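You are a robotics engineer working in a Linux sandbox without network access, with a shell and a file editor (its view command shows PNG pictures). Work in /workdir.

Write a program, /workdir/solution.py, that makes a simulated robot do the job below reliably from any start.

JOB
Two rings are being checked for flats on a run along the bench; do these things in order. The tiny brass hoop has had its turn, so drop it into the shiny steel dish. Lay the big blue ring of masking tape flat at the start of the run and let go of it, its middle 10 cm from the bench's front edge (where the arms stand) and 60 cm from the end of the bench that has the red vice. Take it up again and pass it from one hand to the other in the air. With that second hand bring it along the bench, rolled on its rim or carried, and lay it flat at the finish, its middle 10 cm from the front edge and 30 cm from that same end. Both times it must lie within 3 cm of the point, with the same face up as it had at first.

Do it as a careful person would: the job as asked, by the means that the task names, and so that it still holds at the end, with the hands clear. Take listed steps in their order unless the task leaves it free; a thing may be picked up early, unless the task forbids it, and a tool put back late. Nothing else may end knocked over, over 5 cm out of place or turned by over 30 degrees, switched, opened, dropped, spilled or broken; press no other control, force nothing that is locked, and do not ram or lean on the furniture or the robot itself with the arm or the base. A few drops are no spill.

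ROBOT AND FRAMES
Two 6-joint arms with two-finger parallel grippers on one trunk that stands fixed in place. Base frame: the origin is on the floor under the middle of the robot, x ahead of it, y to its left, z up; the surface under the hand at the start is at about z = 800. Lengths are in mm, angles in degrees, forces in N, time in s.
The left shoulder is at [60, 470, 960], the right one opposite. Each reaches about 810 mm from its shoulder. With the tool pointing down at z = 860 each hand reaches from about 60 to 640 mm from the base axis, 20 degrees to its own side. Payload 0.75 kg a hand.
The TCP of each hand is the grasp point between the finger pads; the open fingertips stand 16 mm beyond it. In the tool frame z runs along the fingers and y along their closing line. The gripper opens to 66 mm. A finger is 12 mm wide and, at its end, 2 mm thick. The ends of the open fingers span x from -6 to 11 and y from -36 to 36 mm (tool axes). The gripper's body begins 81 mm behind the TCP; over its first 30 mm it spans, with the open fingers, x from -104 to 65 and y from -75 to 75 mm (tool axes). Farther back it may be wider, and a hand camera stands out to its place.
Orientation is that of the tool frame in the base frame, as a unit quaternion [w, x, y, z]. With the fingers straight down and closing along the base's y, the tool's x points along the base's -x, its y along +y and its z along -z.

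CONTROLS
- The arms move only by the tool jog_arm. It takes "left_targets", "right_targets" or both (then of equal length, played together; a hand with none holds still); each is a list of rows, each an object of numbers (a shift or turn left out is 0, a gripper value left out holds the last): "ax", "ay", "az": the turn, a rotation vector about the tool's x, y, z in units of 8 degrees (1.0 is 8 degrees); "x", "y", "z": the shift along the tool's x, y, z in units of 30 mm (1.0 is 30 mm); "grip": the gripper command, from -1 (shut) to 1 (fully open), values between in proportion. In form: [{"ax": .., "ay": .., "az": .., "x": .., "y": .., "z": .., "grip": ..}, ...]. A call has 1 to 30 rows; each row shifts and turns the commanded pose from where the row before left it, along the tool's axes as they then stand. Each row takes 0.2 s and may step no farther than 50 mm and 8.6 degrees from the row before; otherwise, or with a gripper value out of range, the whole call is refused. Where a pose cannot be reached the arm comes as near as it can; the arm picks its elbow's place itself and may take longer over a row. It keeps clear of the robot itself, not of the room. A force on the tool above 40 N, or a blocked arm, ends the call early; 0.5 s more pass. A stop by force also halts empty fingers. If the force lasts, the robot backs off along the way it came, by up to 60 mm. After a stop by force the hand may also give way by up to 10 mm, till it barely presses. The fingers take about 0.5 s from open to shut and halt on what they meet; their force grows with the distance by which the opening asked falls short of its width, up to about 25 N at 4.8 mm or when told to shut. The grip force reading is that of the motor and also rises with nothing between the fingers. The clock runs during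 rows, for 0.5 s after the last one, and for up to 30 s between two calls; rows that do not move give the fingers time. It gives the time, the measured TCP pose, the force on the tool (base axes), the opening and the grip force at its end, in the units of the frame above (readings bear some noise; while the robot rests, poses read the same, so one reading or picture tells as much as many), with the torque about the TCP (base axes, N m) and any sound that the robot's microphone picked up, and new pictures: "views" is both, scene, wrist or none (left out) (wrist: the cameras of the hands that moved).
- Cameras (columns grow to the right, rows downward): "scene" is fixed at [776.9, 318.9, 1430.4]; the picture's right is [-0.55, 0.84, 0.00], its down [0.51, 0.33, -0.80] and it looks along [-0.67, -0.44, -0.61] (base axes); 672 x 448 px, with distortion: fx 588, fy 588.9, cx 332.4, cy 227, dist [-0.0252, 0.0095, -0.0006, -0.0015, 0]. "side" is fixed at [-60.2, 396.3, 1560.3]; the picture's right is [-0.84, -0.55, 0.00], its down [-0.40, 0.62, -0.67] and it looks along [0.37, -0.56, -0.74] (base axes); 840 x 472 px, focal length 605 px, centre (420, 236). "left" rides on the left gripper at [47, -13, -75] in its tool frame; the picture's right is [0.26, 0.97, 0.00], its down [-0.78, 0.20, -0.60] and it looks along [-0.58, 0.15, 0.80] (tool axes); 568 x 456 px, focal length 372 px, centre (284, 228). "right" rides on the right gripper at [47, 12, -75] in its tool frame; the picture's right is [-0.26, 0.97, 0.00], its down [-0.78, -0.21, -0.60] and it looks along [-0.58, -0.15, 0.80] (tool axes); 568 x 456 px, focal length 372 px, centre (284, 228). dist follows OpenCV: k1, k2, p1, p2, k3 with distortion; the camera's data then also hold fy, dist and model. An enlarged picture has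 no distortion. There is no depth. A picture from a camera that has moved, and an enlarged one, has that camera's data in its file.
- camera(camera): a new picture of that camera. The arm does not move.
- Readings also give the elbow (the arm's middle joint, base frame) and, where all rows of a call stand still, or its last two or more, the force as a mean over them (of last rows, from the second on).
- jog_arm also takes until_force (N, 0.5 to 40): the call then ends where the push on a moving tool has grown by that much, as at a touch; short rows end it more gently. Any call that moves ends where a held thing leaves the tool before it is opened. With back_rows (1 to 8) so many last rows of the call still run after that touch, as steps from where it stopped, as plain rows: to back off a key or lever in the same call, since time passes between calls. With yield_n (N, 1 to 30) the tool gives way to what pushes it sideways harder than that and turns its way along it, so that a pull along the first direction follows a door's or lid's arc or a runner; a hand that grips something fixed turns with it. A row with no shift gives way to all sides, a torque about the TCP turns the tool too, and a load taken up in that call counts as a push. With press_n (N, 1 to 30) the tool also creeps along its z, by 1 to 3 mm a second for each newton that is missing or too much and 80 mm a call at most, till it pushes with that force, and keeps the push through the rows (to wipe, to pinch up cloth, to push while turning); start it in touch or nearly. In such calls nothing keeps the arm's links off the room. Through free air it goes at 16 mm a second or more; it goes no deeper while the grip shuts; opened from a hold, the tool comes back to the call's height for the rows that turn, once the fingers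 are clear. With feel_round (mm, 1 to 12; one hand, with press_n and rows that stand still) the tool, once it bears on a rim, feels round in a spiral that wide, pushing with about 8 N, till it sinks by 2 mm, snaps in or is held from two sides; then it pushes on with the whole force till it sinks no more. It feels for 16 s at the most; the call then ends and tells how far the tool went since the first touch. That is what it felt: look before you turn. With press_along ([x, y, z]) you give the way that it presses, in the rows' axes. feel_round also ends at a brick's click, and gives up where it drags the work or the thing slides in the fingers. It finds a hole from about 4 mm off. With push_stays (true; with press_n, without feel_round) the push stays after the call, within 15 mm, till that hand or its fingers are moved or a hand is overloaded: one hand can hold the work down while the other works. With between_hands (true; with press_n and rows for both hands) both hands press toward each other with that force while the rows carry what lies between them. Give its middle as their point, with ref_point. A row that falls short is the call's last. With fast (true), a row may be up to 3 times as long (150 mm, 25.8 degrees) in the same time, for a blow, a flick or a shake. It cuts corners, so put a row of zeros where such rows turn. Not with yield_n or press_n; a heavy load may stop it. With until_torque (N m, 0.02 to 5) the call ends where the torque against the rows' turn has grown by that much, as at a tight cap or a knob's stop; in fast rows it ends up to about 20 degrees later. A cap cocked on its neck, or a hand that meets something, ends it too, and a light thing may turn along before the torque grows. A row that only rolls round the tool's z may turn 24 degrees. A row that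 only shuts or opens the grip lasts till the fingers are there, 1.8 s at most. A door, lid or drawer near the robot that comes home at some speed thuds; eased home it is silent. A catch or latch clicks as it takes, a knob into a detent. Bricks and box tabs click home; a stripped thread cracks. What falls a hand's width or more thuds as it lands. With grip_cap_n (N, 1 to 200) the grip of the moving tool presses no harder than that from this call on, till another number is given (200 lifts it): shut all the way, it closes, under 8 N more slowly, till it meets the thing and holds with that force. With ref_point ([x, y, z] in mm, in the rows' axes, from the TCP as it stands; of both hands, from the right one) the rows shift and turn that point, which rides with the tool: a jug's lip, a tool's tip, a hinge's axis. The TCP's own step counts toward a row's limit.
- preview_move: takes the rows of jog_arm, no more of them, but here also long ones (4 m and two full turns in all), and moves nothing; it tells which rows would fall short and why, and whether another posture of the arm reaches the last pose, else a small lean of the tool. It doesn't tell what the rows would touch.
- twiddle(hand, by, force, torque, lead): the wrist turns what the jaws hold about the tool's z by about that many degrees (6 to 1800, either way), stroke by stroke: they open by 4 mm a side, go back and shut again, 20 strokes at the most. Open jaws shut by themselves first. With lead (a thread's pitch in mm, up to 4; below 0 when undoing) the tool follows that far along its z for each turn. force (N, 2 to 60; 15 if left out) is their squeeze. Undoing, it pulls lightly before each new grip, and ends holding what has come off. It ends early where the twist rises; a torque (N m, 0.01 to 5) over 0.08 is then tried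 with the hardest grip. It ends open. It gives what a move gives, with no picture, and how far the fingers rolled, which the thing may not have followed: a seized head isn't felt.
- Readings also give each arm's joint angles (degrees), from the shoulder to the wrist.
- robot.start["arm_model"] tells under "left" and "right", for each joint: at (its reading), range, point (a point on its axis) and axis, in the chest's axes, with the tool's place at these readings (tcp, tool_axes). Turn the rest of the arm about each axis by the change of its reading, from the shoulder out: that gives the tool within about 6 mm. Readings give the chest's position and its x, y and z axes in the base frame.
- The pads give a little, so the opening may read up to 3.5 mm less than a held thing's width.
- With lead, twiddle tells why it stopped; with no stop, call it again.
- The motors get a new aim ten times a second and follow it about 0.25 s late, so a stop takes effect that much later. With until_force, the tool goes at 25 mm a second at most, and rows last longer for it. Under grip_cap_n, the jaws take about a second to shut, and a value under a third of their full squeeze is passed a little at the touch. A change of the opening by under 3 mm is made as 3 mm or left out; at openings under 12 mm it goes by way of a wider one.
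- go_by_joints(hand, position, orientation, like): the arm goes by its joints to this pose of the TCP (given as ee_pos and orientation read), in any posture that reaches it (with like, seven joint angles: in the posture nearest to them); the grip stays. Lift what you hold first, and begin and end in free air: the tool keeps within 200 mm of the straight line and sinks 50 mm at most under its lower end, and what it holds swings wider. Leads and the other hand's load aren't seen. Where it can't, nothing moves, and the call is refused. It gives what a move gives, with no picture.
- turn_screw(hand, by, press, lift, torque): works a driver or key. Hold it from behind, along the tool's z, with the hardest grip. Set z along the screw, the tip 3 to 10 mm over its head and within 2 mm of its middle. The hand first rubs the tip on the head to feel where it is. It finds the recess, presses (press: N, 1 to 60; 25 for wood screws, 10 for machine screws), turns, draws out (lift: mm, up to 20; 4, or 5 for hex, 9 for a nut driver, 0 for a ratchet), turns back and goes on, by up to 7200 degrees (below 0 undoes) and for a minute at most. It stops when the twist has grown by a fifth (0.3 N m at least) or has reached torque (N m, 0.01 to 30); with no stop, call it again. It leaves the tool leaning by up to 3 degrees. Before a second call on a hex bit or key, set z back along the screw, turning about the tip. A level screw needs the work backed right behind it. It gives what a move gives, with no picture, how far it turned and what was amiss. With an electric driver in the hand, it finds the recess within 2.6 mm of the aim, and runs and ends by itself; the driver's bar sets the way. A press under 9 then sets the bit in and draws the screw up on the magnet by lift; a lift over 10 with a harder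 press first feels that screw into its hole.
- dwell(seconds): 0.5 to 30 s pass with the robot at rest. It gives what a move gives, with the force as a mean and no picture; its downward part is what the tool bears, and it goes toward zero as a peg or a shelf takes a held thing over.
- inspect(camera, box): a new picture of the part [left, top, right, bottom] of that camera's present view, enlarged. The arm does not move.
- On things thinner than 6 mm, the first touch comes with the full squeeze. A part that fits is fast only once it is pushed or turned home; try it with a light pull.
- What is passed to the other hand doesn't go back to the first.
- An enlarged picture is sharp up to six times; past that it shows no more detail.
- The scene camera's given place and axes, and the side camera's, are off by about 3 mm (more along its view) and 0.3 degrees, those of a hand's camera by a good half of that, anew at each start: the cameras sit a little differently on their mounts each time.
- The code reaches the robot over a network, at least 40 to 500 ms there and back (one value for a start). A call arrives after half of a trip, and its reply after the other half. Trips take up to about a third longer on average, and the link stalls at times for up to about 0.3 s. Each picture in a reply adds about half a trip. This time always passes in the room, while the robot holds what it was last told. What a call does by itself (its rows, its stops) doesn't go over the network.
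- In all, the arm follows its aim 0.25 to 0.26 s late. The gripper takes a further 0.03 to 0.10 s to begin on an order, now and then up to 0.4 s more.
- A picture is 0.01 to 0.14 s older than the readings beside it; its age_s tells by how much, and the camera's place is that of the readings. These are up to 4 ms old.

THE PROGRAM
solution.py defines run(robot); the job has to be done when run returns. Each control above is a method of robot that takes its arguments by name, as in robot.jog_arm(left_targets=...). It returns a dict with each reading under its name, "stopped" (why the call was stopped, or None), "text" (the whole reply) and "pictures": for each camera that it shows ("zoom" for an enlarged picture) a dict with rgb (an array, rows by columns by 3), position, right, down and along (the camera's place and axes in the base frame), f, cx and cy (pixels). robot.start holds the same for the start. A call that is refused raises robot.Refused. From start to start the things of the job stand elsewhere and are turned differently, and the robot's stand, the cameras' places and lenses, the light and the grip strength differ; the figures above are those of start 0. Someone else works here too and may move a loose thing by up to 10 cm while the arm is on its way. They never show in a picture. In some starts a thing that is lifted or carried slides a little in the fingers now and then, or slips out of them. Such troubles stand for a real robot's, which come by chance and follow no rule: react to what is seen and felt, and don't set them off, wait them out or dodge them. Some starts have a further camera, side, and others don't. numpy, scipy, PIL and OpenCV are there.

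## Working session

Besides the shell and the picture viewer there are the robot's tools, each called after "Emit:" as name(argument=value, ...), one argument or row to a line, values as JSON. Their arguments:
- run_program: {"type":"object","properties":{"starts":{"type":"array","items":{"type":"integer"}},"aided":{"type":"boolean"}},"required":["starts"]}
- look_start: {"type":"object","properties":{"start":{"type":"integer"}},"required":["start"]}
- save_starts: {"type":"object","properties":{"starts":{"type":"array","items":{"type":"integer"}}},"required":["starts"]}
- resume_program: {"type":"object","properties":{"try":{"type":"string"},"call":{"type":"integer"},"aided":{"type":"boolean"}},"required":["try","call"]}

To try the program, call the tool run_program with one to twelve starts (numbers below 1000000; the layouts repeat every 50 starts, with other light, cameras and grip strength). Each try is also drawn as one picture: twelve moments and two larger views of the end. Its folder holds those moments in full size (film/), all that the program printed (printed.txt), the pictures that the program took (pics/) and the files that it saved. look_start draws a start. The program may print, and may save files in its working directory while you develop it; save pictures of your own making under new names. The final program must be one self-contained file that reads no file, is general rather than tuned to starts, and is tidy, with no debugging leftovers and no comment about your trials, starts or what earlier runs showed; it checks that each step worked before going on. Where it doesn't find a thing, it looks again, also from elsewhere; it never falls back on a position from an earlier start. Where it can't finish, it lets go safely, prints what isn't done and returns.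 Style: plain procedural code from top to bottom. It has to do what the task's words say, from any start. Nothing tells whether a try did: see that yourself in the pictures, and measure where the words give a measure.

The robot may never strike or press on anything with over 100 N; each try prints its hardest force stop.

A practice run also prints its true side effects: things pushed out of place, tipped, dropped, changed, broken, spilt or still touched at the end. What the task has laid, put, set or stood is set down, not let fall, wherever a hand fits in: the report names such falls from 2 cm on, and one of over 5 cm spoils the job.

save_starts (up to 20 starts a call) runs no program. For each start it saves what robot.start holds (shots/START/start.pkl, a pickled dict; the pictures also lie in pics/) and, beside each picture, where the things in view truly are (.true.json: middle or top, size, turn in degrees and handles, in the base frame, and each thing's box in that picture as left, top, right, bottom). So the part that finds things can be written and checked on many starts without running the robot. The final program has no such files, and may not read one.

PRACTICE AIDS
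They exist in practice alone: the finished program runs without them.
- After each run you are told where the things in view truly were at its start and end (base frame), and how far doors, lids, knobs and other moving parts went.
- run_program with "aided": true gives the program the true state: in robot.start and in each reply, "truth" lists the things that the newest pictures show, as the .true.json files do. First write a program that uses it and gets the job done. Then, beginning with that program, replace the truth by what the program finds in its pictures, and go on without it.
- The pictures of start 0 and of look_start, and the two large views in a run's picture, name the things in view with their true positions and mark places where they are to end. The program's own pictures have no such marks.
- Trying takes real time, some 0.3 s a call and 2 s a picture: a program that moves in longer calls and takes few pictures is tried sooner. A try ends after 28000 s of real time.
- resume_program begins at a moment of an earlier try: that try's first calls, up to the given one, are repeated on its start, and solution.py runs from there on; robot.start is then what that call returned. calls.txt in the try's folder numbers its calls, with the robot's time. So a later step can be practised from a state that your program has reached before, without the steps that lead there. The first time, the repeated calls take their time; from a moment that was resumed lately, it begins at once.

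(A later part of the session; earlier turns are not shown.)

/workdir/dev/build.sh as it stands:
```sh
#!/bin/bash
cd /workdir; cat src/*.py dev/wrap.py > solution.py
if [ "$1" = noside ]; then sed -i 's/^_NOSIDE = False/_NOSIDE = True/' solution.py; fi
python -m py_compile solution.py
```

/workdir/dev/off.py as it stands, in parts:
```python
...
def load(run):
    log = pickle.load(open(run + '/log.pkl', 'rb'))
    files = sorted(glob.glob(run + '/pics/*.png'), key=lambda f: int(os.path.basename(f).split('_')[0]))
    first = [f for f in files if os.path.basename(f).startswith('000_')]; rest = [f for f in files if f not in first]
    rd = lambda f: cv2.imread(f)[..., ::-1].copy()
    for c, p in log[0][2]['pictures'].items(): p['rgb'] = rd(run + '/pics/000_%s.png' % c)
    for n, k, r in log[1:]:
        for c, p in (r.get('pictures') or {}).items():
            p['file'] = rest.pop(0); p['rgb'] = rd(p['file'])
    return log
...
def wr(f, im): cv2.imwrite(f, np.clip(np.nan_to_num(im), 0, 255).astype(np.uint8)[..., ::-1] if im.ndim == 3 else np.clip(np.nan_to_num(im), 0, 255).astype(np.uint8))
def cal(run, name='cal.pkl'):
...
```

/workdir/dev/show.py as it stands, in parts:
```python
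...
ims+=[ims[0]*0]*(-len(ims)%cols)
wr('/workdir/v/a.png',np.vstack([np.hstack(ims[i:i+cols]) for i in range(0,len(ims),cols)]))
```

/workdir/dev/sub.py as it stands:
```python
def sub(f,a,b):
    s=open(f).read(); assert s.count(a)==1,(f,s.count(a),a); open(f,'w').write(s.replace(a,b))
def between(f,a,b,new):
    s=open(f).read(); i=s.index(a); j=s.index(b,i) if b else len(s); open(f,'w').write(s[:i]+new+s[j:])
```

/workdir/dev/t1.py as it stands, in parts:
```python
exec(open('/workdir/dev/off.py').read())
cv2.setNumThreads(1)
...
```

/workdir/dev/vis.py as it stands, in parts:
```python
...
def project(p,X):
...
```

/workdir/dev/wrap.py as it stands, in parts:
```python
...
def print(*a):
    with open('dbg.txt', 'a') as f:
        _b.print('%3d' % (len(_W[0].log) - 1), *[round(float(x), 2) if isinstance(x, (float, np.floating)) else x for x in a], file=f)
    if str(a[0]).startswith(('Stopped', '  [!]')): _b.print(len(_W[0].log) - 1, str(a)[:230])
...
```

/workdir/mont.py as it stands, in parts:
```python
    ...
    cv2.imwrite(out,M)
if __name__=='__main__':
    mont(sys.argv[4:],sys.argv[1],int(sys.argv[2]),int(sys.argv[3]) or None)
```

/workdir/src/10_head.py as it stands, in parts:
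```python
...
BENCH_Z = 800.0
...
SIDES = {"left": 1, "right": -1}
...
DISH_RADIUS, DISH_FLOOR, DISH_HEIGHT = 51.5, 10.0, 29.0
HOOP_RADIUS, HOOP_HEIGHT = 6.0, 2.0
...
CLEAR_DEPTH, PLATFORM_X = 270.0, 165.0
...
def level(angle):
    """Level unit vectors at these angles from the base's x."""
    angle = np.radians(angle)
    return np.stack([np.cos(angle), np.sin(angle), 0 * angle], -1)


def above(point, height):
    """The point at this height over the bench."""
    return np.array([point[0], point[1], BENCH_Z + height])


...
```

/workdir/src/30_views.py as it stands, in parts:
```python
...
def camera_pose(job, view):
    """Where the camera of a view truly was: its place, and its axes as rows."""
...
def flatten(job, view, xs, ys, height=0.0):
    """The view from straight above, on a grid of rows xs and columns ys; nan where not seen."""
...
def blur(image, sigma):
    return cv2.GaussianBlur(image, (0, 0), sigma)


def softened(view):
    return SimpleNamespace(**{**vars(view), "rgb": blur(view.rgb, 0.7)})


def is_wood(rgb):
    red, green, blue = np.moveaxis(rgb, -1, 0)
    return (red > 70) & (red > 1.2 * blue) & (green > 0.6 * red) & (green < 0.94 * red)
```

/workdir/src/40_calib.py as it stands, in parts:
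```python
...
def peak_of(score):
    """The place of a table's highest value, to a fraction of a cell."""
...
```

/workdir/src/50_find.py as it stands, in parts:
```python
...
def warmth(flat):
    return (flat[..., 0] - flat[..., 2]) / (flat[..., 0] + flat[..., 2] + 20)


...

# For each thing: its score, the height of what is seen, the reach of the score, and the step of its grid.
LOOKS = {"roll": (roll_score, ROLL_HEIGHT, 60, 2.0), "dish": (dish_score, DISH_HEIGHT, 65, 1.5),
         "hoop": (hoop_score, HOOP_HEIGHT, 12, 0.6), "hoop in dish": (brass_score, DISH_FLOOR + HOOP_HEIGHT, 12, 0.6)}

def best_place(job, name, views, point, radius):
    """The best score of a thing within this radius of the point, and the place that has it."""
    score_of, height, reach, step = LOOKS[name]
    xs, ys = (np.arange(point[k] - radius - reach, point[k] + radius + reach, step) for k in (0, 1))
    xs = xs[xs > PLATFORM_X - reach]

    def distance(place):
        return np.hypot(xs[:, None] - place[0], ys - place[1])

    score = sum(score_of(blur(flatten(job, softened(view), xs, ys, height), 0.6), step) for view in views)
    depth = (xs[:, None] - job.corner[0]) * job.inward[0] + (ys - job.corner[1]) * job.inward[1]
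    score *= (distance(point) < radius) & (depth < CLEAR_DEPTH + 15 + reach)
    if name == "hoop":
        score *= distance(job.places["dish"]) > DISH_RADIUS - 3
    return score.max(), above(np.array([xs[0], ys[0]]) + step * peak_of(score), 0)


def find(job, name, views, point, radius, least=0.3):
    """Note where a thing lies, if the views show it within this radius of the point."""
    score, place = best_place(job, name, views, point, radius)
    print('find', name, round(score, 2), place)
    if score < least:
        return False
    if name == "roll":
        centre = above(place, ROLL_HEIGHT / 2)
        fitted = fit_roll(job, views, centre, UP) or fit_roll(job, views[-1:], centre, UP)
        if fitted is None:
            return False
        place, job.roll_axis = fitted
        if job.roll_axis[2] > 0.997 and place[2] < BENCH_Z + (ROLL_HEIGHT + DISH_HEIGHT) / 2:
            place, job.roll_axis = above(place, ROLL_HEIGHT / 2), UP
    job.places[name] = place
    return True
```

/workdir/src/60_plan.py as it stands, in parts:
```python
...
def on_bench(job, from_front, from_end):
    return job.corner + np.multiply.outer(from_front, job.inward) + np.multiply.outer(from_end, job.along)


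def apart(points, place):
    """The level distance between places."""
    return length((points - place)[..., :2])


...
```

Emit:
resume_program(
  try="020_start38",
  call=72,
  aided=true,
)

```text
start 38: the program ran to its end; ended at 415 s after 80 calls; force stops 0; side effects: none; picture: runs/024_start38/film.png
truly, at the start (base frame, mm): mast hoop middle [287.0, -167.0, 801.0], turned -12.0 degrees; parts dish top [480.0, -14.0, 810.0], turned -111.0 degrees; masking tape middle [450.0, -240.0, 812.0], turned -90.0 degrees; bench front strip top [370.0, -550.0, 800.0], turned -90.0 degrees; steel parts dish middle [480.0, -14.0, 815.0], turned -111.0 degrees; vice knob middle [546.0, 240.0, 830.0], turned to 0.0 degrees (shut 0.0, open 2160.0); pin vice middle [571.0, -409.0, 810.0], turned -22.0 degrees; glue tube cap middle [586.0, -379.0, 810.0], turned -141.0 degrees; marker cap middle [605.0, -324.0, 807.0], turned 156.0 degrees; vice jaw middle [613.0, 240.0, 844.0], slid to 0.0 (shut 0.0, open 18.0); steel rule middle [611.0, -330.0, 803.0], turned 151.0 degrees; glue tube middle [598.0, -394.0, 807.0], turned -141.0 degrees; pencil middle [675.0, -100.0, 804.0], turned -86.0 degrees; flat marker middle [657.0, -347.0, 807.0], turned 156.0 degrees; lime strip middle [656.0, -368.0, 804.0], turned 151.0 degrees; black bottle cap middle [639.0, -425.0, 807.0], turned -90.0 degrees
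truly, at the end (base frame, mm): mast hoop middle [404.0, -130.0, 807.0], turned -45.0 degrees; parts dish top [480.0, -14.0, 810.0], turned -111.0 degrees; masking tape middle [450.0, -240.0, 812.0], turned -90.0 degrees; bench front strip top [370.0, -550.0, 800.0], turned -90.0 degrees
truly, parts that move: vice knob turns from 0 (shut) to 2160 (open) degrees: 0 at the start, 0 to 0 on the way, 0 at the end; vice jaw slides from 0 (shut) to 18 (open) mm: 0 at the start, 0 to 0 on the way, 0 at the end; sanding disc turns from 0 (shut) to 360 (open) degrees: 0 at the start, 0 to 0 on the way, 0 at the end
67 ('Stopped because of a test. Not done: dropping the hoop into the dish; laying the roll at the start; passing the roll from hand to hand; laying the roll at the finish; the last check.',)
cpu 72 s
```

```bash
cd /workdir && cat runs/024_start38/dbg.txt | cut -c1-200; cat > dev/t_stand.py <<'EOF'
exec(open('/workdir/dev/off.py').read())
job,V,T=cal('/workdir/runs/024_start38')
p=np.array([404.,-130,806.5])
tiles=[]
for v in V:
    px=project(job,v,p); o,ax=camera_pose(job,v); d=(p-o)@ax[2]
    if d>0 and (px>0).all() and (px<np.array(v.rgb.shape[1::-1])).all():
        s=v.f/d
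        k=250/(50*s)
        M=np.array([[k,0,125-k*px[0]],[0,k,125-k*px[1]]])
        t=cv2.warpAffine(v.rgb,M,(250,250),flags=cv2.INTER_CUBIC)
        t=np.clip(t,0,255).astype(np.uint8).copy()
        cv2.putText(t,'%d %s %.1f'%(v.call,v.camera,s),(2,14),0,0.5,(0,0,255),1)
        tiles.append(t)
        if v.truth: print(v.call,[t for t in (v.truth['things'] if isinstance(v.truth,dict) else v.truth) if 'hoop' in t['name']])
while len(tiles)%6: tiles.append(0*tiles[0])
wr('/workdir/v/a.png',np.vstack([np.hstack(tiles[i:i+6]) for i in range(0,len(tiles),6)]))
EOF
python dev/t_stand.py | tail -3
```

```text
 36 vice 6984.0 7263
 40 corner [240.  398.8 800. ] [-0. -1.  0.] [array([-1.1,  0. , -0.5,  3.7,  1.2,  1.4,  1.2,  2.1, -1.9,  0.2,  0.6, -0.8]), array([ 1.1,  0.5,  0. , -4.1,  0.3, -5.5, -1.2,  2.6,  0.5,  0.5,  0.1, 
 40 find dish 4.0 [478.3 -14.8 800. ]
 40 find roll 15.48 [ 447.7 -241.5  800. ]
 40 find hoop 0.51 [ 406.  -129.7  800. ]
 67 Stopped because of a test. Not done: dropping the hoop into the dish; laying the roll at the start; passing the roll from hand to hand; laying the roll at the finish; the last check.[ WARN:0@0.487] global loadsave.cpp:275 findDecoder imread_('/workdir/runs/024_start38/pics/000_scene.png'): can't open/read file: check file path/integrity
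Traceback (most recent call last):
  File "/workdir/dev/t_stand.py", line 2, in <module>
    job,V,T=cal('/workdir/runs/024_start38')
            ~~~^^^^^^^^^^^^^^^^^^^^^^^^^^^^^
  File "<string>", line 36, in cal
  File "<string>", line 10, in load
  File "<string>", line 9, in <lambda>
TypeError: 'NoneType' object is not subscriptable
```

View /workdir/v/a.png

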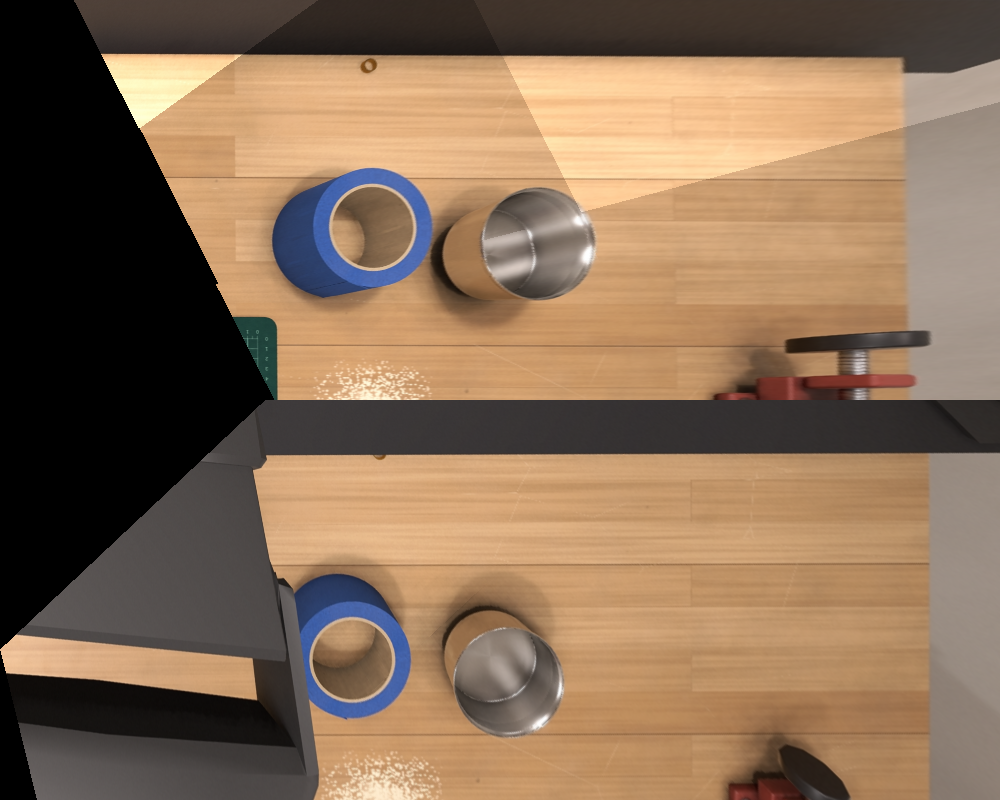

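```bash
cd /workdir && ls runs/024_start38/pics | grep png | head -12; python - <<'EOF'
exec(open('dev/sub.py').read())
sub('dev/off.py',"""    for c, p in log[0][2]['pictures'].items(): p['rgb'] = rd(run + '/pics/000_%s.png' % c)
""","""    if not os.path.exists(run + '/pics/000_scene.png'):
        need = sum(len(r.get('pictures') or {}) for n, k, r in log); rest = files[-need:]
        for c, p in log[0][2]['pictures'].items(): p['rgb'] = rd(rest.pop(0))
    else:
        for c, p in log[0][2]['pictures'].items(): p['rgb'] = rd(run + '/pics/000_%s.png' % c)
""")
EOF
rm v/a.png; python dev/t_stand.py | tail -3
```

```text
099_scene.png
100_right.png
101_left.png
102_side.png
107_zoom.png
108_zoom.png
109_zoom.png
110_zoom.png
111_zoom.png
112_zoom.png
113_zoom.png
114_zoom.png
60 [{'name': 'mast hoop', 'centre': [404.0, -130.0, 807.0], 'size': [13.0, 13.0, 2.0], 'yaw': -45.0, 'tilt': 90, 'foot_top_z': [800.0, 813.0]}]
62 [{'name': 'mast hoop', 'centre': [404.0, -130.0, 807.0], 'size': [13.0, 13.0, 2.0], 'yaw': -45.0, 'tilt': 90, 'foot_top_z': [800.0, 813.0]}]
67 [{'name': 'mast hoop', 'centre': [404.0, -130.0, 807.0], 'size': [13.0, 13.0, 2.0], 'yaw': -45.0, 'tilt': 90, 'foot_top_z': [800.0, 813.0]}]
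```

View /workdir/v/a.png

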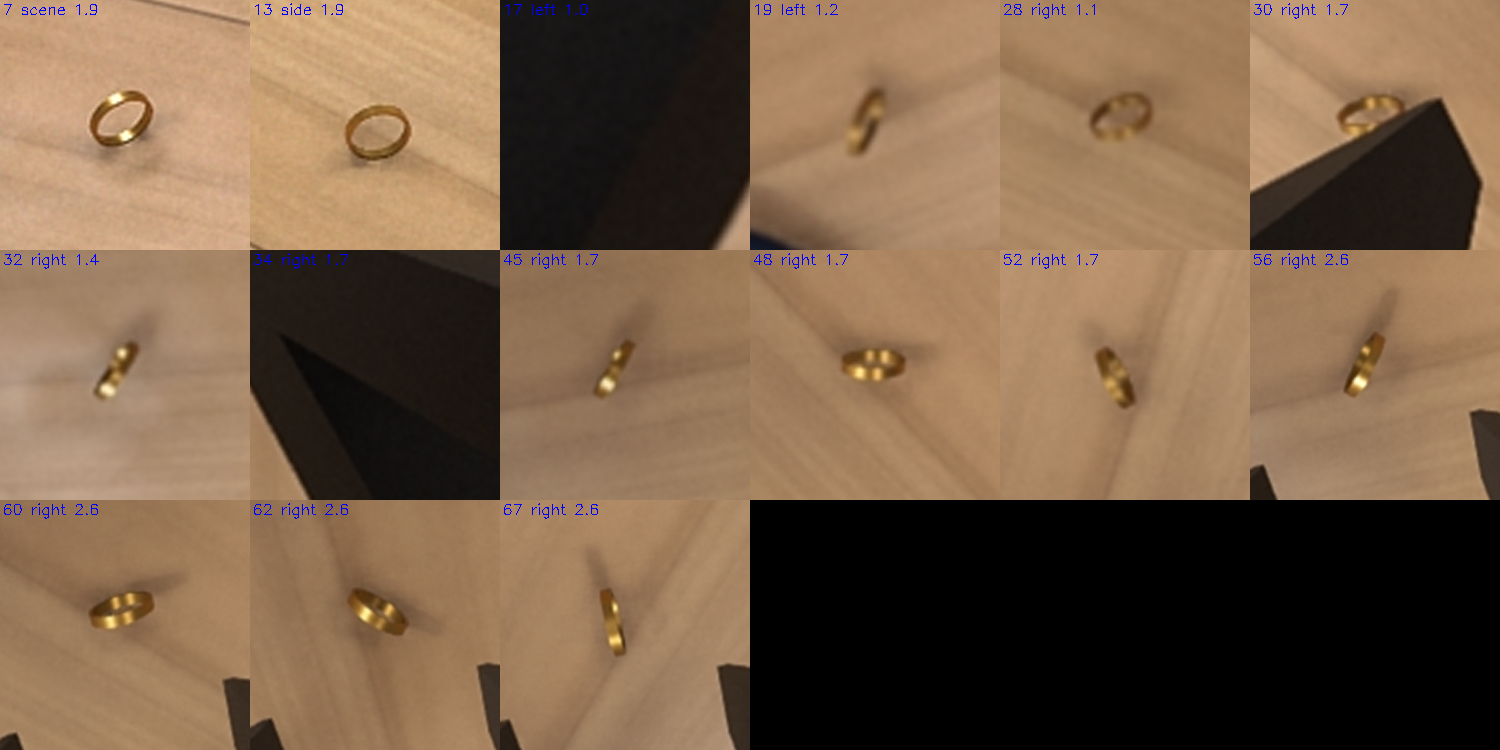

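```bash
cd /workdir && dev/build.sh
```

```text
(no output)
```

Emit:
run_program(
  starts=[36,39,87,81,84,72],
  aided=true,
)

```text
start 36: the program ran to its end; ended at 442 s after 242 calls; force stops 0; side effects: none; picture: runs/025_start36/film.png
truly, at the start (base frame, mm): parts dish top [415.0, -108.0, 810.0], turned -165.0 degrees; masking tape middle [500.0, -270.0, 812.0], turned 90.0 degrees; bench front strip top [420.0, -550.0, 800.0], turned -90.0 degrees; steel parts dish middle [415.0, -108.0, 815.0], turned -165.0 degrees; pin vice middle [621.0, -409.0, 810.0], turned -22.0 degrees; glue tube cap middle [636.0, -379.0, 810.0], turned -141.0 degrees; marker cap middle [655.0, -324.0, 807.0], turned 156.0 degrees; steel rule middle [661.0, -330.0, 803.0], turned 151.0 degrees
truly, at the end (base frame, mm): mast hoop middle [418.0, -97.0, 811.0], turned 16.0 degrees; parts dish top [419.0, -94.0, 810.0], turned -162.0 degrees; masking tape middle [392.0, 100.0, 812.0], turned 76.0 degrees; bench front strip top [420.0, -550.0, 800.0], turned -90.0 degrees
truly, parts that move: vice knob turns from 0 (shut) to 2160 (open) degrees: 0 at the start, 0 to 0 on the way, 0 at the end; vice jaw slides from 0 (shut) to 18 (open) mm: 0 at the start, 0 to 0 on the way, 0 at the end; sanding disc turns from 0 (shut) to 360 (open) degrees: 0 at the start, 0 to 0 on the way, 0 at the end; sander switch turns from -12 (shut) to 12 (open) degrees: -12 at the start, -12 to -12 on the way, -12 at the end
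cpu 85 s

start 39: the program ran to its end; ended at 568 s after 254 calls; force stops 0; side effects: none; picture: runs/025_start39/film.png
truly, at the start (base frame, mm): mast hoop middle [266.0, 38.0, 801.0], turned -120.0 degrees; parts dish top [277.0, -59.0, 810.0], turned -166.0 degrees; masking tape middle [383.0, -216.0, 812.0], turned -110.0 degrees; bench front strip top [320.0, -500.0, 800.0], turned -90.0 degrees; steel parts dish middle [277.0, -59.0, 815.0], turned -166.0 degrees; marker cap middle [555.0, -274.0, 807.0], turned 156.0 degrees; glue tube cap middle [536.0, -329.0, 810.0], turned -141.0 degrees; pin vice middle [521.0, -359.0, 810.0], turned -22.0 degrees; steel rule middle [561.0, -280.0, 803.0], turned 151.0 degrees; vice jaw middle [563.0, 290.0, 844.0], slid to 0.0 (shut 0.0, open 18.0); pencil middle [625.0, -50.0, 804.0], turned -86.0 degrees; glue tube middle [548.0, -344.0, 807.0], turned -141.0 degrees
truly, at the end (base frame, mm): mast hoop middle [285.0, -36.0, 811.0], turned 11.0 degrees; parts dish top [283.0, -39.0, 810.0], turned -158.0 degrees; masking tape middle [293.0, 147.0, 812.0], turned -143.0 degrees; bench front strip top [320.0, -500.0, 800.0], turned -90.0 degrees
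truly, parts that move: vice jaw slides from 0 (shut) to 18 (open) mm: 0 at the start, 0 to 0 on the way, 0 at the end; vice knob turns from 0 (shut) to 2160 (open) degrees: 0 at the start, 0 to 0 on the way, 0 at the end
cpu 65 s

start 87: the program ran to its end; ended at 449 s after 214 calls; force stops 0; side effects: none; picture: runs/025_start87/film.png
truly, at the start (base frame, mm): mast hoop middle [223.0, 24.0, 801.0], turned -165.0 degrees; parts dish top [317.0, -70.0, 810.0], turned -66.0 degrees; masking tape middle [395.0, -232.0, 812.0], turned 95.0 degrees; bench front strip top [320.0, -500.0, 800.0], turned -90.0 degrees; steel parts dish middle [317.0, -70.0, 815.0], turned -66.0 degrees; pin vice middle [521.0, -359.0, 810.0], turned -22.0 degrees; marker cap middle [555.0, -274.0, 807.0], turned 156.0 degrees; glue tube cap middle [536.0, -329.0, 810.0], turned -141.0 degrees; steel rule middle [561.0, -280.0, 803.0], turned 151.0 degrees; glue tube middle [548.0, -344.0, 807.0], turned -141.0 degrees; flat marker middle [607.0, -297.0, 807.0], turned 156.0 degrees; lime strip middle [606.0, -318.0, 804.0], turned 151.0 degrees; paper scrap middle [595.0, -352.0, 804.0], its own corners [[570.0, -340.0, 803.0], [574.0, -387.0, 803.0], [634.0, -362.0, 804.0], [614.0, -331.0, 806.0]], 100% lying open; black bottle cap middle [589.0, -375.0, 807.0], turned -90.0 degrees; nail file middle [582.0, -401.0, 805.0], turned -12.0 degrees; narrow lime strip middle [624.0, -335.0, 804.0], turned 151.0 degrees
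truly, at the end (base frame, mm): mast hoop middle [332.0, -42.0, 811.0], turned -104.0 degrees; parts dish top [330.0, -46.0, 810.0], turned -63.0 degrees; masking tape middle [292.0, 145.0, 812.0], turned 54.0 degrees; bench front strip top [320.0, -500.0, 800.0], turned -90.0 degrees
truly, parts that move: vice jaw slides from 0 (shut) to 18 (open) mm: 0 at the start, 0 to 0 on the way, 0 at the end; vice knob turns from 0 (shut) to 2160 (open) degrees: 0 at the start, 0 to 0 on the way, 0 at the end; sanding disc turns from 0 (shut) to 360 (open) degrees: 0 at the start, 0 to 0 on the way, 0 at the end
cpu 75 s

start 81: the program ran to its end; ended at 351 s after 189 calls; force stops 0; side effects: none; picture: runs/025_start81/film.png
truly, at the start (base frame, mm): mast hoop middle [313.0, 34.0, 801.0], turned -137.0 degrees; parts dish top [384.0, -28.0, 810.0], turned -77.0 degrees; masking tape middle [438.0, -203.0, 812.0], turned 174.0 degrees; bench front strip top [370.0, -500.0, 800.0], turned -90.0 degrees; steel parts dish middle [384.0, -28.0, 815.0], turned -77.0 degrees; vice knob middle [546.0, 290.0, 830.0], turned to 0.0 degrees (shut 0.0, open 2160.0); vice jaw middle [613.0, 290.0, 844.0], slid to 0.0 (shut 0.0, open 18.0); marker cap middle [605.0, -274.0, 807.0], turned 156.0 degrees; pin vice middle [571.0, -359.0, 810.0], turned -22.0 degrees; glue tube cap middle [586.0, -329.0, 810.0], turned -141.0 degrees; steel rule middle [611.0, -280.0, 803.0], turned 151.0 degrees; glue tube middle [598.0, -344.0, 807.0], turned -141.0 degrees; pencil middle [675.0, -50.0, 804.0], turned -86.0 degrees
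truly, at the end (base frame, mm): mast hoop middle [386.0, -26.0, 811.0], turned -69.0 degrees; parts dish top [384.0, -28.0, 810.0], turned -77.0 degrees; masking tape middle [343.0, 148.0, 812.0], turned 161.0 degrees; bench front strip top [370.0, -500.0, 800.0], turned -90.0 degrees
truly, parts that move: vice knob turns from 0 (shut) to 2160 (open) degrees: 0 at the start, 0 to 0 on the way, 0 at the end; vice jaw slides from 0 (shut) to 18 (open) mm: 0 at the start, 0 to 0 on the way, 0 at the end; sanding disc turns from 0 (shut) to 360 (open) degrees: 0 at the start, 0 to 0 on the way, 0 at the end
cpu 78 s

start 84: the program ran to its end; ended at 430 s after 237 calls; force stops 0; side effects: none; picture: runs/025_start84/film.png
truly, at the start (base frame, mm): mast hoop middle [367.0, -184.0, 801.0], turned 37.0 degrees; parts dish top [450.0, 16.0, 810.0], turned -70.0 degrees; masking tape middle [450.0, -190.0, 812.0], turned -90.0 degrees; bench front strip top [370.0, -500.0, 800.0], turned -90.0 degrees; steel parts dish middle [450.0, 16.0, 815.0], turned -70.0 degrees; vice knob middle [546.0, 290.0, 830.0], turned to 0.0 degrees (shut 0.0, open 2160.0); vice jaw middle [613.0, 290.0, 844.0], slid to 0.0 (shut 0.0, open 18.0); pencil middle [675.0, -50.0, 804.0], turned -86.0 degrees; pin vice middle [571.0, -359.0, 810.0], turned -22.0 degrees
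truly, at the end (base frame, mm): mast hoop middle [444.0, 11.0, 811.0], turned 61.0 degrees; parts dish top [450.0, 16.0, 810.0], turned -70.0 degrees; masking tape middle [340.0, 151.0, 812.0], turned -121.0 degrees; bench front strip top [370.0, -500.0, 800.0], turned -90.0 degrees
truly, parts that move: vice knob turns from 0 (shut) to 2160 (open) degrees: 0 at the start, 0 to 0 on the way, 0 at the end; vice jaw slides from 0 (shut) to 18 (open) mm: 0 at the start, 0 to 0 on the way, 0 at the end; sanding disc turns from 0 (shut) to 360 (open) degrees: 0 at the start, 0 to 0 on the way, 0 at the end
53 ('  [!]', 'stopped in row 12 (right hand): the held thing left the tool; the commanded pose is now the measured one', ['stopped in row 12 (right hand): the held thing left the tool; the commanded pose is now the measured one'])
cpu 83 s

start 72: the program ran to its end; ended at 378 s after 183 calls; force stops 0; side effects: none; picture: runs/025_start72/film.png
truly, at the start (base frame, mm): mast hoop middle [311.0, -182.0, 801.0], turned 71.0 degrees; parts dish top [495.0, -28.0, 810.0], turned 176.0 degrees; masking tape middle [433.0, -242.0, 812.0], turned 161.0 degrees; bench front strip top [370.0, -500.0, 800.0], turned -90.0 degrees; steel parts dish middle [495.0, -28.0, 815.0], turned 176.0 degrees; vice knob middle [546.0, 290.0, 830.0], turned to 0.0 degrees (shut 0.0, open 2160.0); pin vice middle [571.0, -359.0, 810.0], turned -22.0 degrees; marker cap middle [605.0, -274.0, 807.0], turned 156.0 degrees; glue tube cap middle [586.0, -329.0, 810.0], turned -141.0 degrees; steel rule middle [611.0, -280.0, 803.0], turned 151.0 degrees; vice jaw middle [613.0, 290.0, 844.0], slid to 0.0 (shut 0.0, open 18.0); glue tube middle [598.0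, -344.0, 807.0], turned -141.0 degrees
truly, at the end (base frame, mm): mast hoop middle [489.0, -36.0, 811.0], turned 119.0 degrees; parts dish top [495.0, -28.0, 810.0], turned 176.0 degrees; masking tape middle [342.0, 147.0, 812.0], turned 160.0 degrees; bench front strip top [370.0, -500.0, 800.0], turned -90.0 degrees
truly, parts that move: vice knob turns from 0 (shut) to 2160 (open) degrees: 0 at the start, 0 to 0 on the way, 0 at the end; vice jaw slides from 0 (shut) to 18 (open) mm: 0 at the start, 0 to 0 on the way, 0 at the end; sanding disc turns from 0 (shut) to 360 (open) degrees: 0 at the start, 0 to 0 on the way, 0 at the end; sander switch turns from -12 (shut) to 12 (open) degrees: -12 at the start, -12 to -12 on the way, -12 at the end
cpu 83 s
```

```bash
cd /workdir; grep -v -E "held|corner" runs/025_start36/dbg.txt | cut -c1-130; echo; grep -v -E "held|corner" runs/025_start39/dbg.txt | cut -c1-130
```

```text
 33 vice 4167.0 4167
 37 find dish 3.78 [ 417.2 -104.3  800. ]
 37 find roll 14.46 [ 501.9 -267.4  800. ]
 37 find hoop 3.28 [477.4  12.6 800. ]
 37 pinch right 45 -24 3.56
 47 find hoop 0.61 [476.7  12.5 800. ]
 49 find hoop 0.54 [477.1  13.1 800. ]
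 50 touch [-0.1  0.4  1.3]
 51 opening 12.0
 57 find dish 0.77 [ 415.9 -105.7  800. ]
 65 find dish 1.95 [ 415.6 -105.8  800. ]
 65 find hoop in dish 1.14 [ 415.2 -107.5  800. ]
 65 Done: dropping the hoop into the dish.
 70 find dish 1.2 [ 416.3 -105.7  800. ]
 79 find dish 1.36 [424.3 -91.5 800. ]
 88 find dish 0.94 [424.7 -91.8 800. ]
 99 find dish 1.38 [421.6 -90.9 800. ]
 99 take right 15 0 1 0.01
106 find roll 5.87 [ 501.9 -267.4  800. ]
113 find roll 4.45 [ 502.1 -267.3  800. ]
122 find dish 1.38 [421.1 -91.  800. ]
122 lay [ 388.8 -199.7  800. ] 15.26 0.0
122 way [ 501.  -269.7  853.5] [ 388.8 -199.7  800. ] 8
129 find dish 1.23 [422.3 -90.  800. ]
135 down [ 0.2  1.1 -0.1]
140 find roll 6.97 [ 389.4 -198.5  800. ]
140 lies 3.67 [0. 0. 1.]
140 Done: laying the roll at the start.
140 take right -90 35.0 -1 0.27
146 find roll 9.38 [ 389.  -198.9  800. ]
153 find roll 6.4 [ 389.  -198.7  800. ]
158 meet [ 361.9 -157.1  800. ] 90 1.81
158 way high [ 388.  -199.7  853.9] [ 361.9 -157.1  800. ]
190 taker 19.5 18.9
197 Done: passing the roll from hand to hand.
200 find dish 1.08 [420.3 -91.5 800. ]
200 lay [392.4 102.9 800. ] 74.59 0.13
200 way high [ 361.4 -158.4  856.1] [392.4 102.9 800. ]
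217 find dish 1.37 [421.4 -91.  800. ]
224 down [ 1.1 -0.2  0.7]
229 find roll 9.82 [394.1 103.2 800. ]
229 lies 1.28 [0. 0. 1.]
229 Done: laying the roll at the finish.
237 find dish 1.95 [421.3 -90.7 800. ]
237 find hoop in dish 1.0 [420.1 -94.1 800. ]
241 find roll 9.89 [394.  103.4 800. ]
241 lies 1.32 [0. 0. 1.]
241 Done: the last check.

 33 vice 5661.0 6543
 37 find dish 1.99 [278.8 -57.2 800. ]
 37 find roll 15.88 [ 383.8 -214.4  800. ]
 37 find hoop 2.62 [267.2  39.5 800. ]
 37 pinch right -60 0 0.43
 43 find hoop 0.58 [267.5  40.1 800. ]
 50 find hoop 0.56 [266.9  40.5 800. ]
 51 touch [1.6 1.3 0. ]
 52 opening 11.9
 58 find dish 0.66 [278.3 -58.  800. ]
 66 find dish 1.2 [278.3 -57.5 800. ]
 66 find hoop in dish 0.59 [281.3 -55.1 800. ]
 66 Done: dropping the hoop into the dish.
 70 find dish 1.04 [278.3 -58.1 800. ]
 79 find dish 0.78 [283.8 -44.5 800. ]
 84 find dish 0.84 [283.7 -44.3 800. ]
 98 find dish 0.8 [284.4 -40.2 800. ]
106 find dish 0.87 [284.2 -40.1 800. ]
115 find dish 0.78 [284.2 -37.9 800. ]
115 take right 15 0 1 0.01
120 find roll 7.62 [ 384.3 -214.5  800. ]
129 find roll 0.15 [ 408.5 -236.5  800. ]
133 find roll 3.01 [ 315.9 -249.2  800. ]
133 take right 15 0 1 0.0
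138 find roll 5.67 [ 315.4 -250.2  800. ]
143 find roll 4.53 [ 315.5 -250.   800. ]
151 find dish 0.79 [284. -38. 800.]
151 lay [ 290.  -151.2  800. ] 14.78 0.0
151 way [ 317.4 -250.6  854.9] [ 290.  -151.2  800. ] 8
158 find dish 0.68 [284.5 -38.  800. ]
163 down [ 2.1  1.2 -0.3]
168 find roll 5.31 [ 292.5 -150.2  800. ]
168 lies 1.43 [0. 0. 1.]
168 Done: laying the roll at the start.
168 take right -75 35.0 -1 0.38
172 find roll 5.87 [ 292.4 -150.2  800. ]
178 find roll 3.42 [ 292.3 -150.   800. ]
184 meet [ 291.8 -148.8  800. ] 90 0.31
207 taker 19.0 17.3
214 Done: passing the roll from hand to hand.
217 find dish 1.28 [284.2 -38.6 800. ]
217 lay [291.1 151.2 800. ] 74.3 0.18
217 way high [ 290.6 -149.   856.4] [291.1 151.2 800. ]
233 find dish 0.87 [284.1 -38.2 800. ]
239 down [ 1.3 -4.1  0.8]
244 find roll 5.39 [293.1 147.9 800. ]
244 lies 3.62 [0. 0. 1.]
244 Done: laying the roll at the finish.
249 find dish 1.75 [284.3 -37.7 800. ]
249 find hoop in dish 0.84 [287.3 -35.3 800. ]
253 find roll 4.91 [293.7 147.9 800. ]
253 lies 4.1 [0. 0. 1.]
253 Done: the last check.
```

```bash
cd /workdir && cat > dev/t_stand2.py <<'EOF'
exec(open('/workdir/dev/off.py').read())
def oddness(job, view, point):
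    """How much each pixel stands out from the wood round it."""
    origin, axes = camera_pose(job, view)
    size = 2 * int(np.clip(9 * view.f * -axes[2, 2] / (origin[2] - BENCH_Z), 5, 40)) + 1
    around = cv2.medianBlur(view.rgb.astype(np.uint8), size).astype(np.float32)
    rgb = blur(view.rgb, 0.7)
    odd = np.clip((warmth(rgb) - warmth(around)) / 0.12, 0, 1) * is_wood(around)
    return SimpleNamespace(**{**vars(view), "rgb": odd.astype(np.float32)})
if __name__=='__main__':
  tiles=[]
  for run in ['024_start38','025_start36','025_start39','025_start84']:
    job,V,T=cal('/workdir/runs/'+run)
    p=[np.array(t['centre']) for v in V if v.truth for t in (v.truth['things'] if isinstance(v.truth,dict) else v.truth) if 'hoop' in t['name']][0]
    n=0
    for v in V:
        px=project(job,v,p); o,ax=camera_pose(job,v); d=(p-o)@ax[2]
        if d>0 and (px>0).all() and (px<np.array(v.rgb.shape[1::-1])).all() and v.call<50 and n<8:
            s=v.f/d; n+=1
            k=160/(60*s)
            M=np.array([[k,0,80-k*px[0]],[0,k,80-k*px[1]]])
            t=np.clip(cv2.warpAffine(v.rgb,M,(160,160),flags=cv2.INTER_CUBIC),0,255).astype(np.uint8).copy()
            u=np.dstack([cv2.warpAffine(oddness(job,v,p).rgb*255,M,(160,160))]*3)
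            cv2.putText(t,'%d %s %.1f'%(v.call,v.camera,s),(2,14),0,0.5,(0,0,255),1)
            tiles.append(np.vstack([t,u]))
    while len(tiles)%8: tiles.append(0*tiles[0])
  wr('/workdir/v/a.png',np.vstack([np.hstack(tiles[i:i+8]) for i in range(0,len(tiles),8)]))
EOF
rm -f v/a.png; python dev/t_stand2.py
```

```text
(no output)
```

View /workdir/v/a.png

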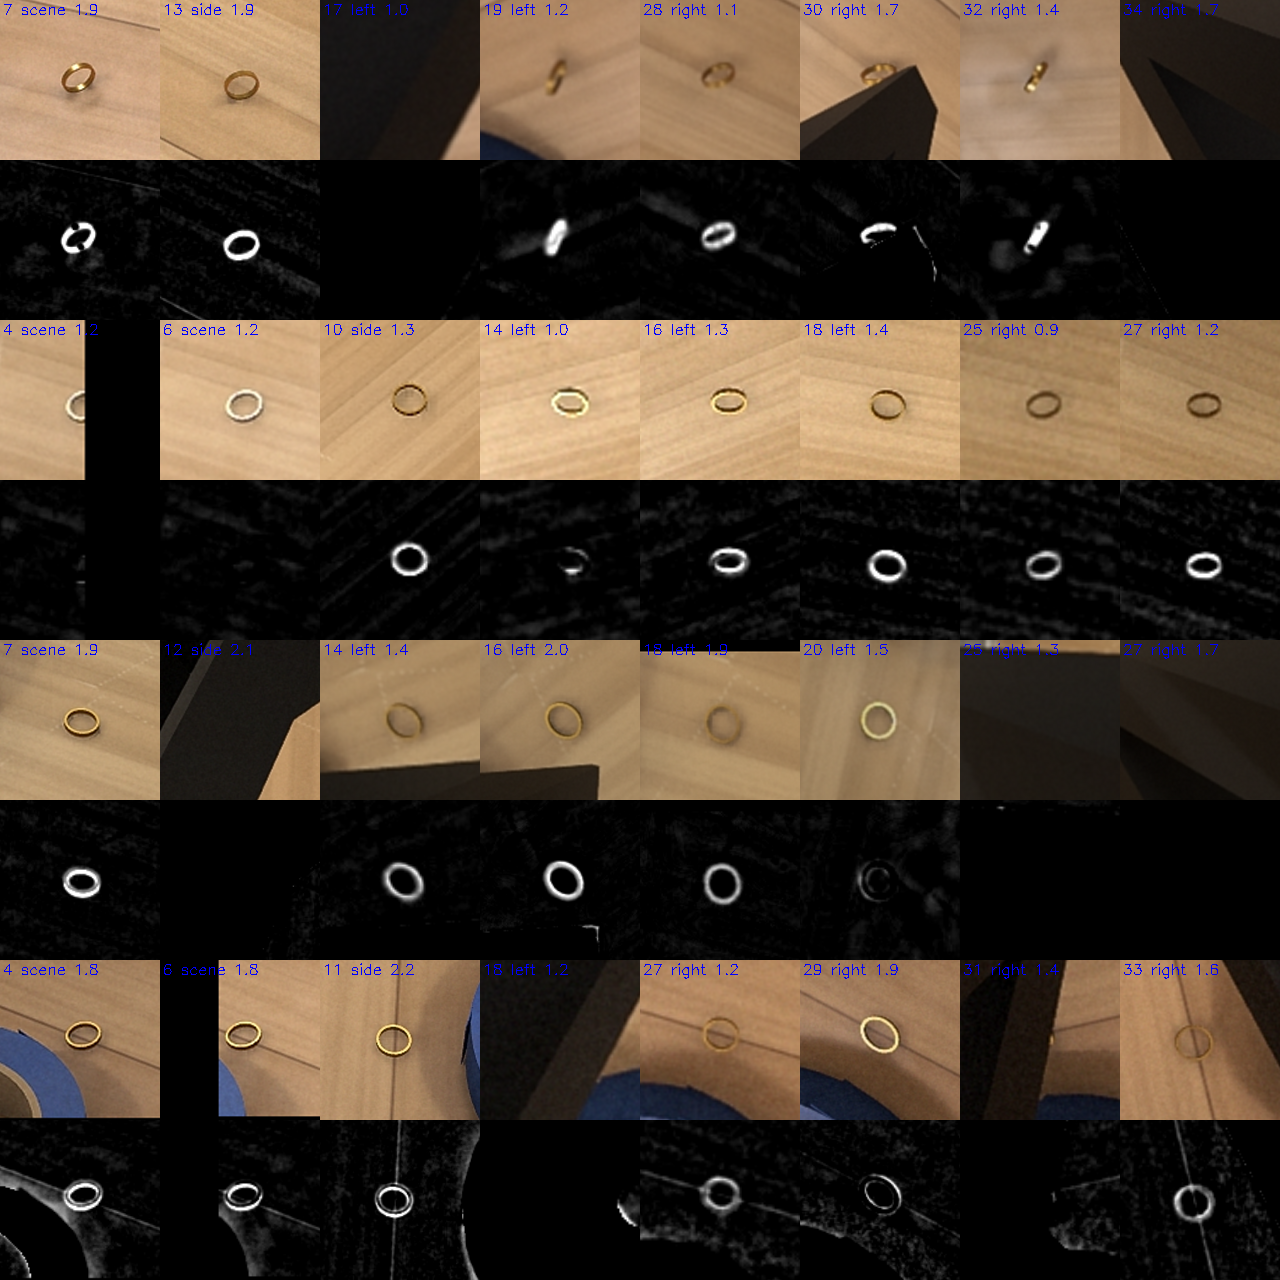

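```bash
cd /workdir && python - <<'EOF'
exec(open('dev/sub.py').read())
sub('src/50_find.py','''# For each thing: its score, the height''','''def brassiness(flat):
    """How much warmer in colour each place is than all that is close round it."""
    warm = np.nan_to_num(warmth(blur(flat, 0.6)))
    return np.clip(cv2.morphologyEx(warm, cv2.MORPH_TOPHAT, np.ones((9, 9))) / 0.1 - 0.2, 0, 1)


# For each thing: its score, the height''')
between('src/50_find.py','def best_place(','def find(','''def search_grid(job, name, point, radius, step):
    """The rows and columns of a grid round the point, and where on it the thing may be."""
    reach = LOOKS[name][2]
    xs, ys = (np.arange(point[k] - radius - reach, point[k] + radius + reach, step) for k in (0, 1))
    xs = xs[xs > PLATFORM_X - reach]

    def distance(place):
        return np.hypot(xs[:, None] - place[0], ys - place[1])

    depth = (xs[:, None] - job.corner[0]) * job.inward[0] + (ys - job.corner[1]) * job.inward[1]
    possible = (distance(point) < radius) & (depth < CLEAR_DEPTH + 15 + reach)
    if name == "hoop":
        possible &= distance(job.places["dish"]) > DISH_RADIUS - 3
    return xs, ys, possible


def best_place(job, name, views, point, radius):
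    """The best score of a thing within this radius of the point, and the place that has it."""
    score_of, height, _, step = LOOKS[name]
    xs, ys, possible = search_grid(job, name, point, radius, step)
    score = possible * sum(score_of(blur(flatten(job, softened(view), xs, ys, height), 0.6), step) for view in views)
    return score.max(), above(np.array([xs[0], ys[0]]) + step * peak_of(score), 0)


def upright_hoop(job, name, views, point, radius):
    """The best score of a hoop that stands on its rim, its place and its heading; it takes two views to score."""
    xs, ys, possible = search_grid(job, name, point, radius, 1.0)
    middle = LOOKS[name][1] - HOOP_HEIGHT + HOOP_RADIUS + 0.5
    rim = [(aside, sum(brassiness(flatten(job, softened(view), xs, ys, middle + rise)) for view in views))
           for aside, rise, _ in HOOP_RADIUS * level(np.arange(-72, 73, 36))]
    best = []
    for heading in range(0, 180, 15):
        round_rim = [np.roll(layer, np.rint(side * aside * level(heading)[:2]).astype(int), (0, 1))
                     for aside, layer in rim for side in (1, -1)]
        score = possible * np.maximum(np.mean(round_rim, 0) - np.std(round_rim, 0) - 1, 0)
        best.append((score.max(), above(np.array([xs[0], ys[0]]) + peak_of(score), 0), heading))
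    return max(best, key=lambda each: each[0])


''')
EOF
cat > dev/t_stand3.py <<'EOF'
exec(open('/workdir/dev/off.py').read())
import re
def setup(run):
    job,V,T=cal(run)
    T={}
    for v in V:
        if v.truth and v.call<45:
            for t in (v.truth['things'] if isinstance(v.truth,dict) else v.truth): T.setdefault(t['name'],np.array(t.get('centre',t.get('top'))))
    s=T['bench front strip']; job.corner=np.array([s[0]-130,s[1]+950,800.]); job.inward=np.array([1.,0,0]); job.along=np.array([0,-1.,0])
    job.places={'dish':above(T['parts dish'],0),'roll':T['masking tape']}
    job.ncal=int(re.search(r'(\d+) corner',open(run+'/dbg.txt').read()).group(1))
    return job,V,T
def rep(tag,job,name,views,p,r):
    t=time.time(); s,pl,h=upright_hoop(job,name,views,p,r); t=time.time()-t
    f=best_place(job,name,views,p,r)
    print('  %-10s n=%2d upright %.2f'%(tag,len(views),s),pl[:2],h,'flat %.2f'%f[0],f[1][:2],'%.1fs'%t, 'dish %.0f roll %.0f'%(apart(pl,job.places['dish']),apart(pl,job.places['roll'])))
if __name__=='__main__':
  for run in sys.argv[1:]:
    job,V,T=setup(run); p=T['mast hoop']; print(run,p)
    C=[v for v in V if v.call<=job.ncal]; F=[v for v in C if v.camera not in SIDES]; mid=on_bench(job,130.,480.)
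    rep('fixed',job,'hoop',F,mid,400)
    rep('all',job,'hoop',C,mid,400)
    rep('near',job,'hoop',C,p,30)
    rep('dish all',job,'hoop in dish',C,job.places['dish'],DISH_RADIUS-6)
    rep('dish fixed',job,'hoop in dish',F,job.places['dish'],DISH_RADIUS-6)
    if '024' in run:
        by={v.call:v for v in V}
        for calls in ([7,13],[7,45],[7,48,52],[7,56,48,52],[13,56,48,52],[56,48,52],[7,13,56,48,52],[56],[7]):
            rep(str(calls),job,'hoop',[by[c] for c in calls],p,30)
EOF
python dev/t_stand3.py runs/024_start38 runs/025_*
```

```text
runs/024_start38 [ 404. -130.  807.]
  fixed      n=12 upright 0.42 [ 402.6 -131.3] 135 flat 0.43 [ 407.1 -129.2] 2.4s dish 141 roll 119
  all        n=23 upright 3.23 [ 402.7 -131.7] 135 flat 0.52 [ 406.1 -129.6] 3.0s dish 141 roll 118
  near       n=23 upright 3.23 [ 402.7 -131.7] 135 flat 0.51 [ 406.1 -129.6] 0.3s dish 141 roll 118
  dish all   n=23 upright 0.00 [422.5 -71.5] 0 flat 0.00 [422.5 -71.5] 0.3s dish 81 roll 171
  dish fixed n=12 upright 0.00 [422.5 -71.5] 0 flat 0.00 [422.5 -71.5] 0.2s dish 81 roll 171
  [7, 13]    n= 2 upright 0.42 [ 402.6 -131.3] 135 flat 0.43 [ 406.8 -129.2] 0.0s dish 141 roll 119
  [7, 45]    n= 2 upright 0.12 [ 403. -132.] 135 flat 0.16 [ 399.9 -132.1] 0.0s dish 141 roll 118
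  [7, 48, 52] n= 3 upright 1.35 [ 402.4 -131.4] 135 flat 0.16 [ 399.9 -132.1] 0.1s dish 141 roll 119
  [7, 56, 48, 52] n= 4 upright 1.97 [ 402.6 -131.7] 135 flat 0.16 [ 399.9 -132.1] 0.1s dish 141 roll 118
  [13, 56, 48, 52] n= 4 upright 2.38 [ 402.3 -131.7] 135 flat 0.43 [ 406.8 -129.2] 0.1s dish 141 roll 118
  [56, 48, 52] n= 3 upright 1.39 [ 402.2 -131.7] 135 flat 0.00 [ 362. -172.] 0.1s dish 141 roll 118
  [7, 13, 56, 48, 52] n= 5 upright 2.92 [ 402.6 -131.6] 135 flat 0.43 [ 406.8 -129.2] 0.1s dish 141 roll 118
  [56]       n= 1 upright 0.00 [ 362. -172.] 0 flat 0.00 [ 362. -172.] 0.0s dish 197 roll 111
  [7]        n= 1 upright 0.00 [ 362. -172.] 0 flat 0.16 [ 399.9 -132.1] 0.0s dish 197 roll 111
runs/025_start36 [476.  10. 801.]
  fixed      n=10 upright 1.00 [ 561.5 -280.5] 75 flat 1.00 [478.1  12.3] 1.7s dish 226 roll 62
  all        n=21 upright 0.99 [ 562.  -276.1] 90 flat 3.30 [477.4  12.6] 3.2s dish 223 roll 62
  near       n=21 upright 0.27 [472.    9.7] 135 flat 3.27 [477.4  12.6] 0.3s dish 131 roll 281
  dish all   n=21 upright 0.00 [ 357.5 -165.5] 0 flat 0.00 [ 357.5 -165.5] 0.4s dish 81 roll 177
  dish fixed n=10 upright 0.00 [ 357.5 -165.5] 0 flat 0.00 [ 357.5 -165.5] 0.2s dish 81 roll 177
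runs/025_start39 [266.  38. 801.]
  fixed      n= 9 upright 0.00 [ 154. -442.] 0 flat 0.44 [268.3  39.7] 1.3s dish 402 roll 322
  all        n=20 upright 0.36 [271.8  40.9] 105 flat 2.65 [267.4  39.6] 2.3s dish 100 roll 280
  near       n=20 upright 0.36 [271.8  40.9] 105 flat 2.63 [267.4  39.6] 0.3s dish 100 roll 280
  dish all   n=20 upright 0.00 [ 219.5 -116.5] 0 flat 0.00 [ 219.5 -116.5] 0.3s dish 81 roll 191
  dish fixed n= 9 upright 0.00 [ 219.5 -116.5] 0 flat 0.00 [ 219.5 -116.5] 0.2s dish 81 roll 191
runs/025_start72 [ 311. -182.  801.]
  fixed      n=11 upright 1.18 [ 414.4 -213.4] 30 flat 1.05 [ 310.3 -182. ] 1.9s dish 202 roll 34
  all        n=22 upright 1.21 [ 414.2 -213.5] 30 flat 2.17 [ 310.1 -181.3] 3.3s dish 202 roll 34
  near       n=22 upright 0.04 [ 311. -180.] 15 flat 2.16 [ 310.1 -181.3] 0.2s dish 239 roll 137
  dish all   n=22 upright 0.00 [437.5 -85.5] 0 flat 0.00 [437.5 -85.5] 0.2s dish 81 roll 157
  dish fixed n=11 upright 0.00 [437.5 -85.5] 0 flat 0.00 [437.5 -85.5] 0.1s dish 81 roll 157
runs/025_start81 [313.  34. 801.]
  fixed      n=11 upright 0.00 [ 154. -442.] 0 flat 0.97 [314.9  33.3] 1.6s dish 474 roll 371
  all        n=22 upright 0.35 [ 406.2 -182.3] 60 flat 2.70 [314.1  34.4] 3.0s dish 156 roll 38
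  near       n=22 upright 0.16 [320.  35.] 120 flat 2.73 [314.1  34.4] 0.3s dish 90 roll 266
  dish all   n=22 upright 0.00 [326.5 -85.5] 0 flat 0.00 [326.5 -85.5] 0.4s dish 81 roll 162
  dish fixed n=11 upright 0.00 [326.5 -85.5] 0 flat 0.00 [326.5 -85.5] 0.1s dish 81 roll 162
runs/025_start84 [ 367. -184.  801.]
  fixed      n=11 upright 0.53 [ 507.5 -209. ] 45 flat 0.96 [ 364.5 -184.5] 1.6s dish 232 roll 61
  all        n=22 upright 0.59 [ 507.3 -209. ] 45 flat 1.93 [ 364.3 -184.4] 3.3s dish 232 roll 60
  near       n=22 upright 0.10 [ 368.  -180.4] 135 flat 1.91 [ 364.2 -184.3] 0.3s dish 213 roll 83
  dish all   n=22 upright 0.00 [392.5 -41.5] 0 flat 0.00 [392.5 -41.5] 0.4s dish 81 roll 159
  dish fixed n=11 upright 0.00 [392.5 -41.5] 0 flat 0.00 [392.5 -41.5] 0.2s dish 81 roll 159
runs/025_start87 [223.  24. 801.]
  fixed      n=10 upright 1.00 [ 457.2 -231.5] 75 flat 1.24 [223.8  25.9] 1.7s dish 214 roll 62
  all        n=21 upright 1.17 [ 456. -244.] 75 flat 2.52 [223.3  25.9] 3.1s dish 223 roll 62
  near       n=21 upright 0.46 [227.9  26. ] 90 flat 2.51 [223.3  25.9] 0.3s dish 131 roll 307
  dish all   n=21 upright 0.00 [ 259.5 -127.5] 0 flat 0.01 [305.6 -33.8] 0.3s dish 81 roll 171
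  dish fixed n=10 upright 0.00 [ 259.5 -127.5] 0 flat 0.00 [ 259.5 -127.5] 0.2s dish 81 roll 171
```

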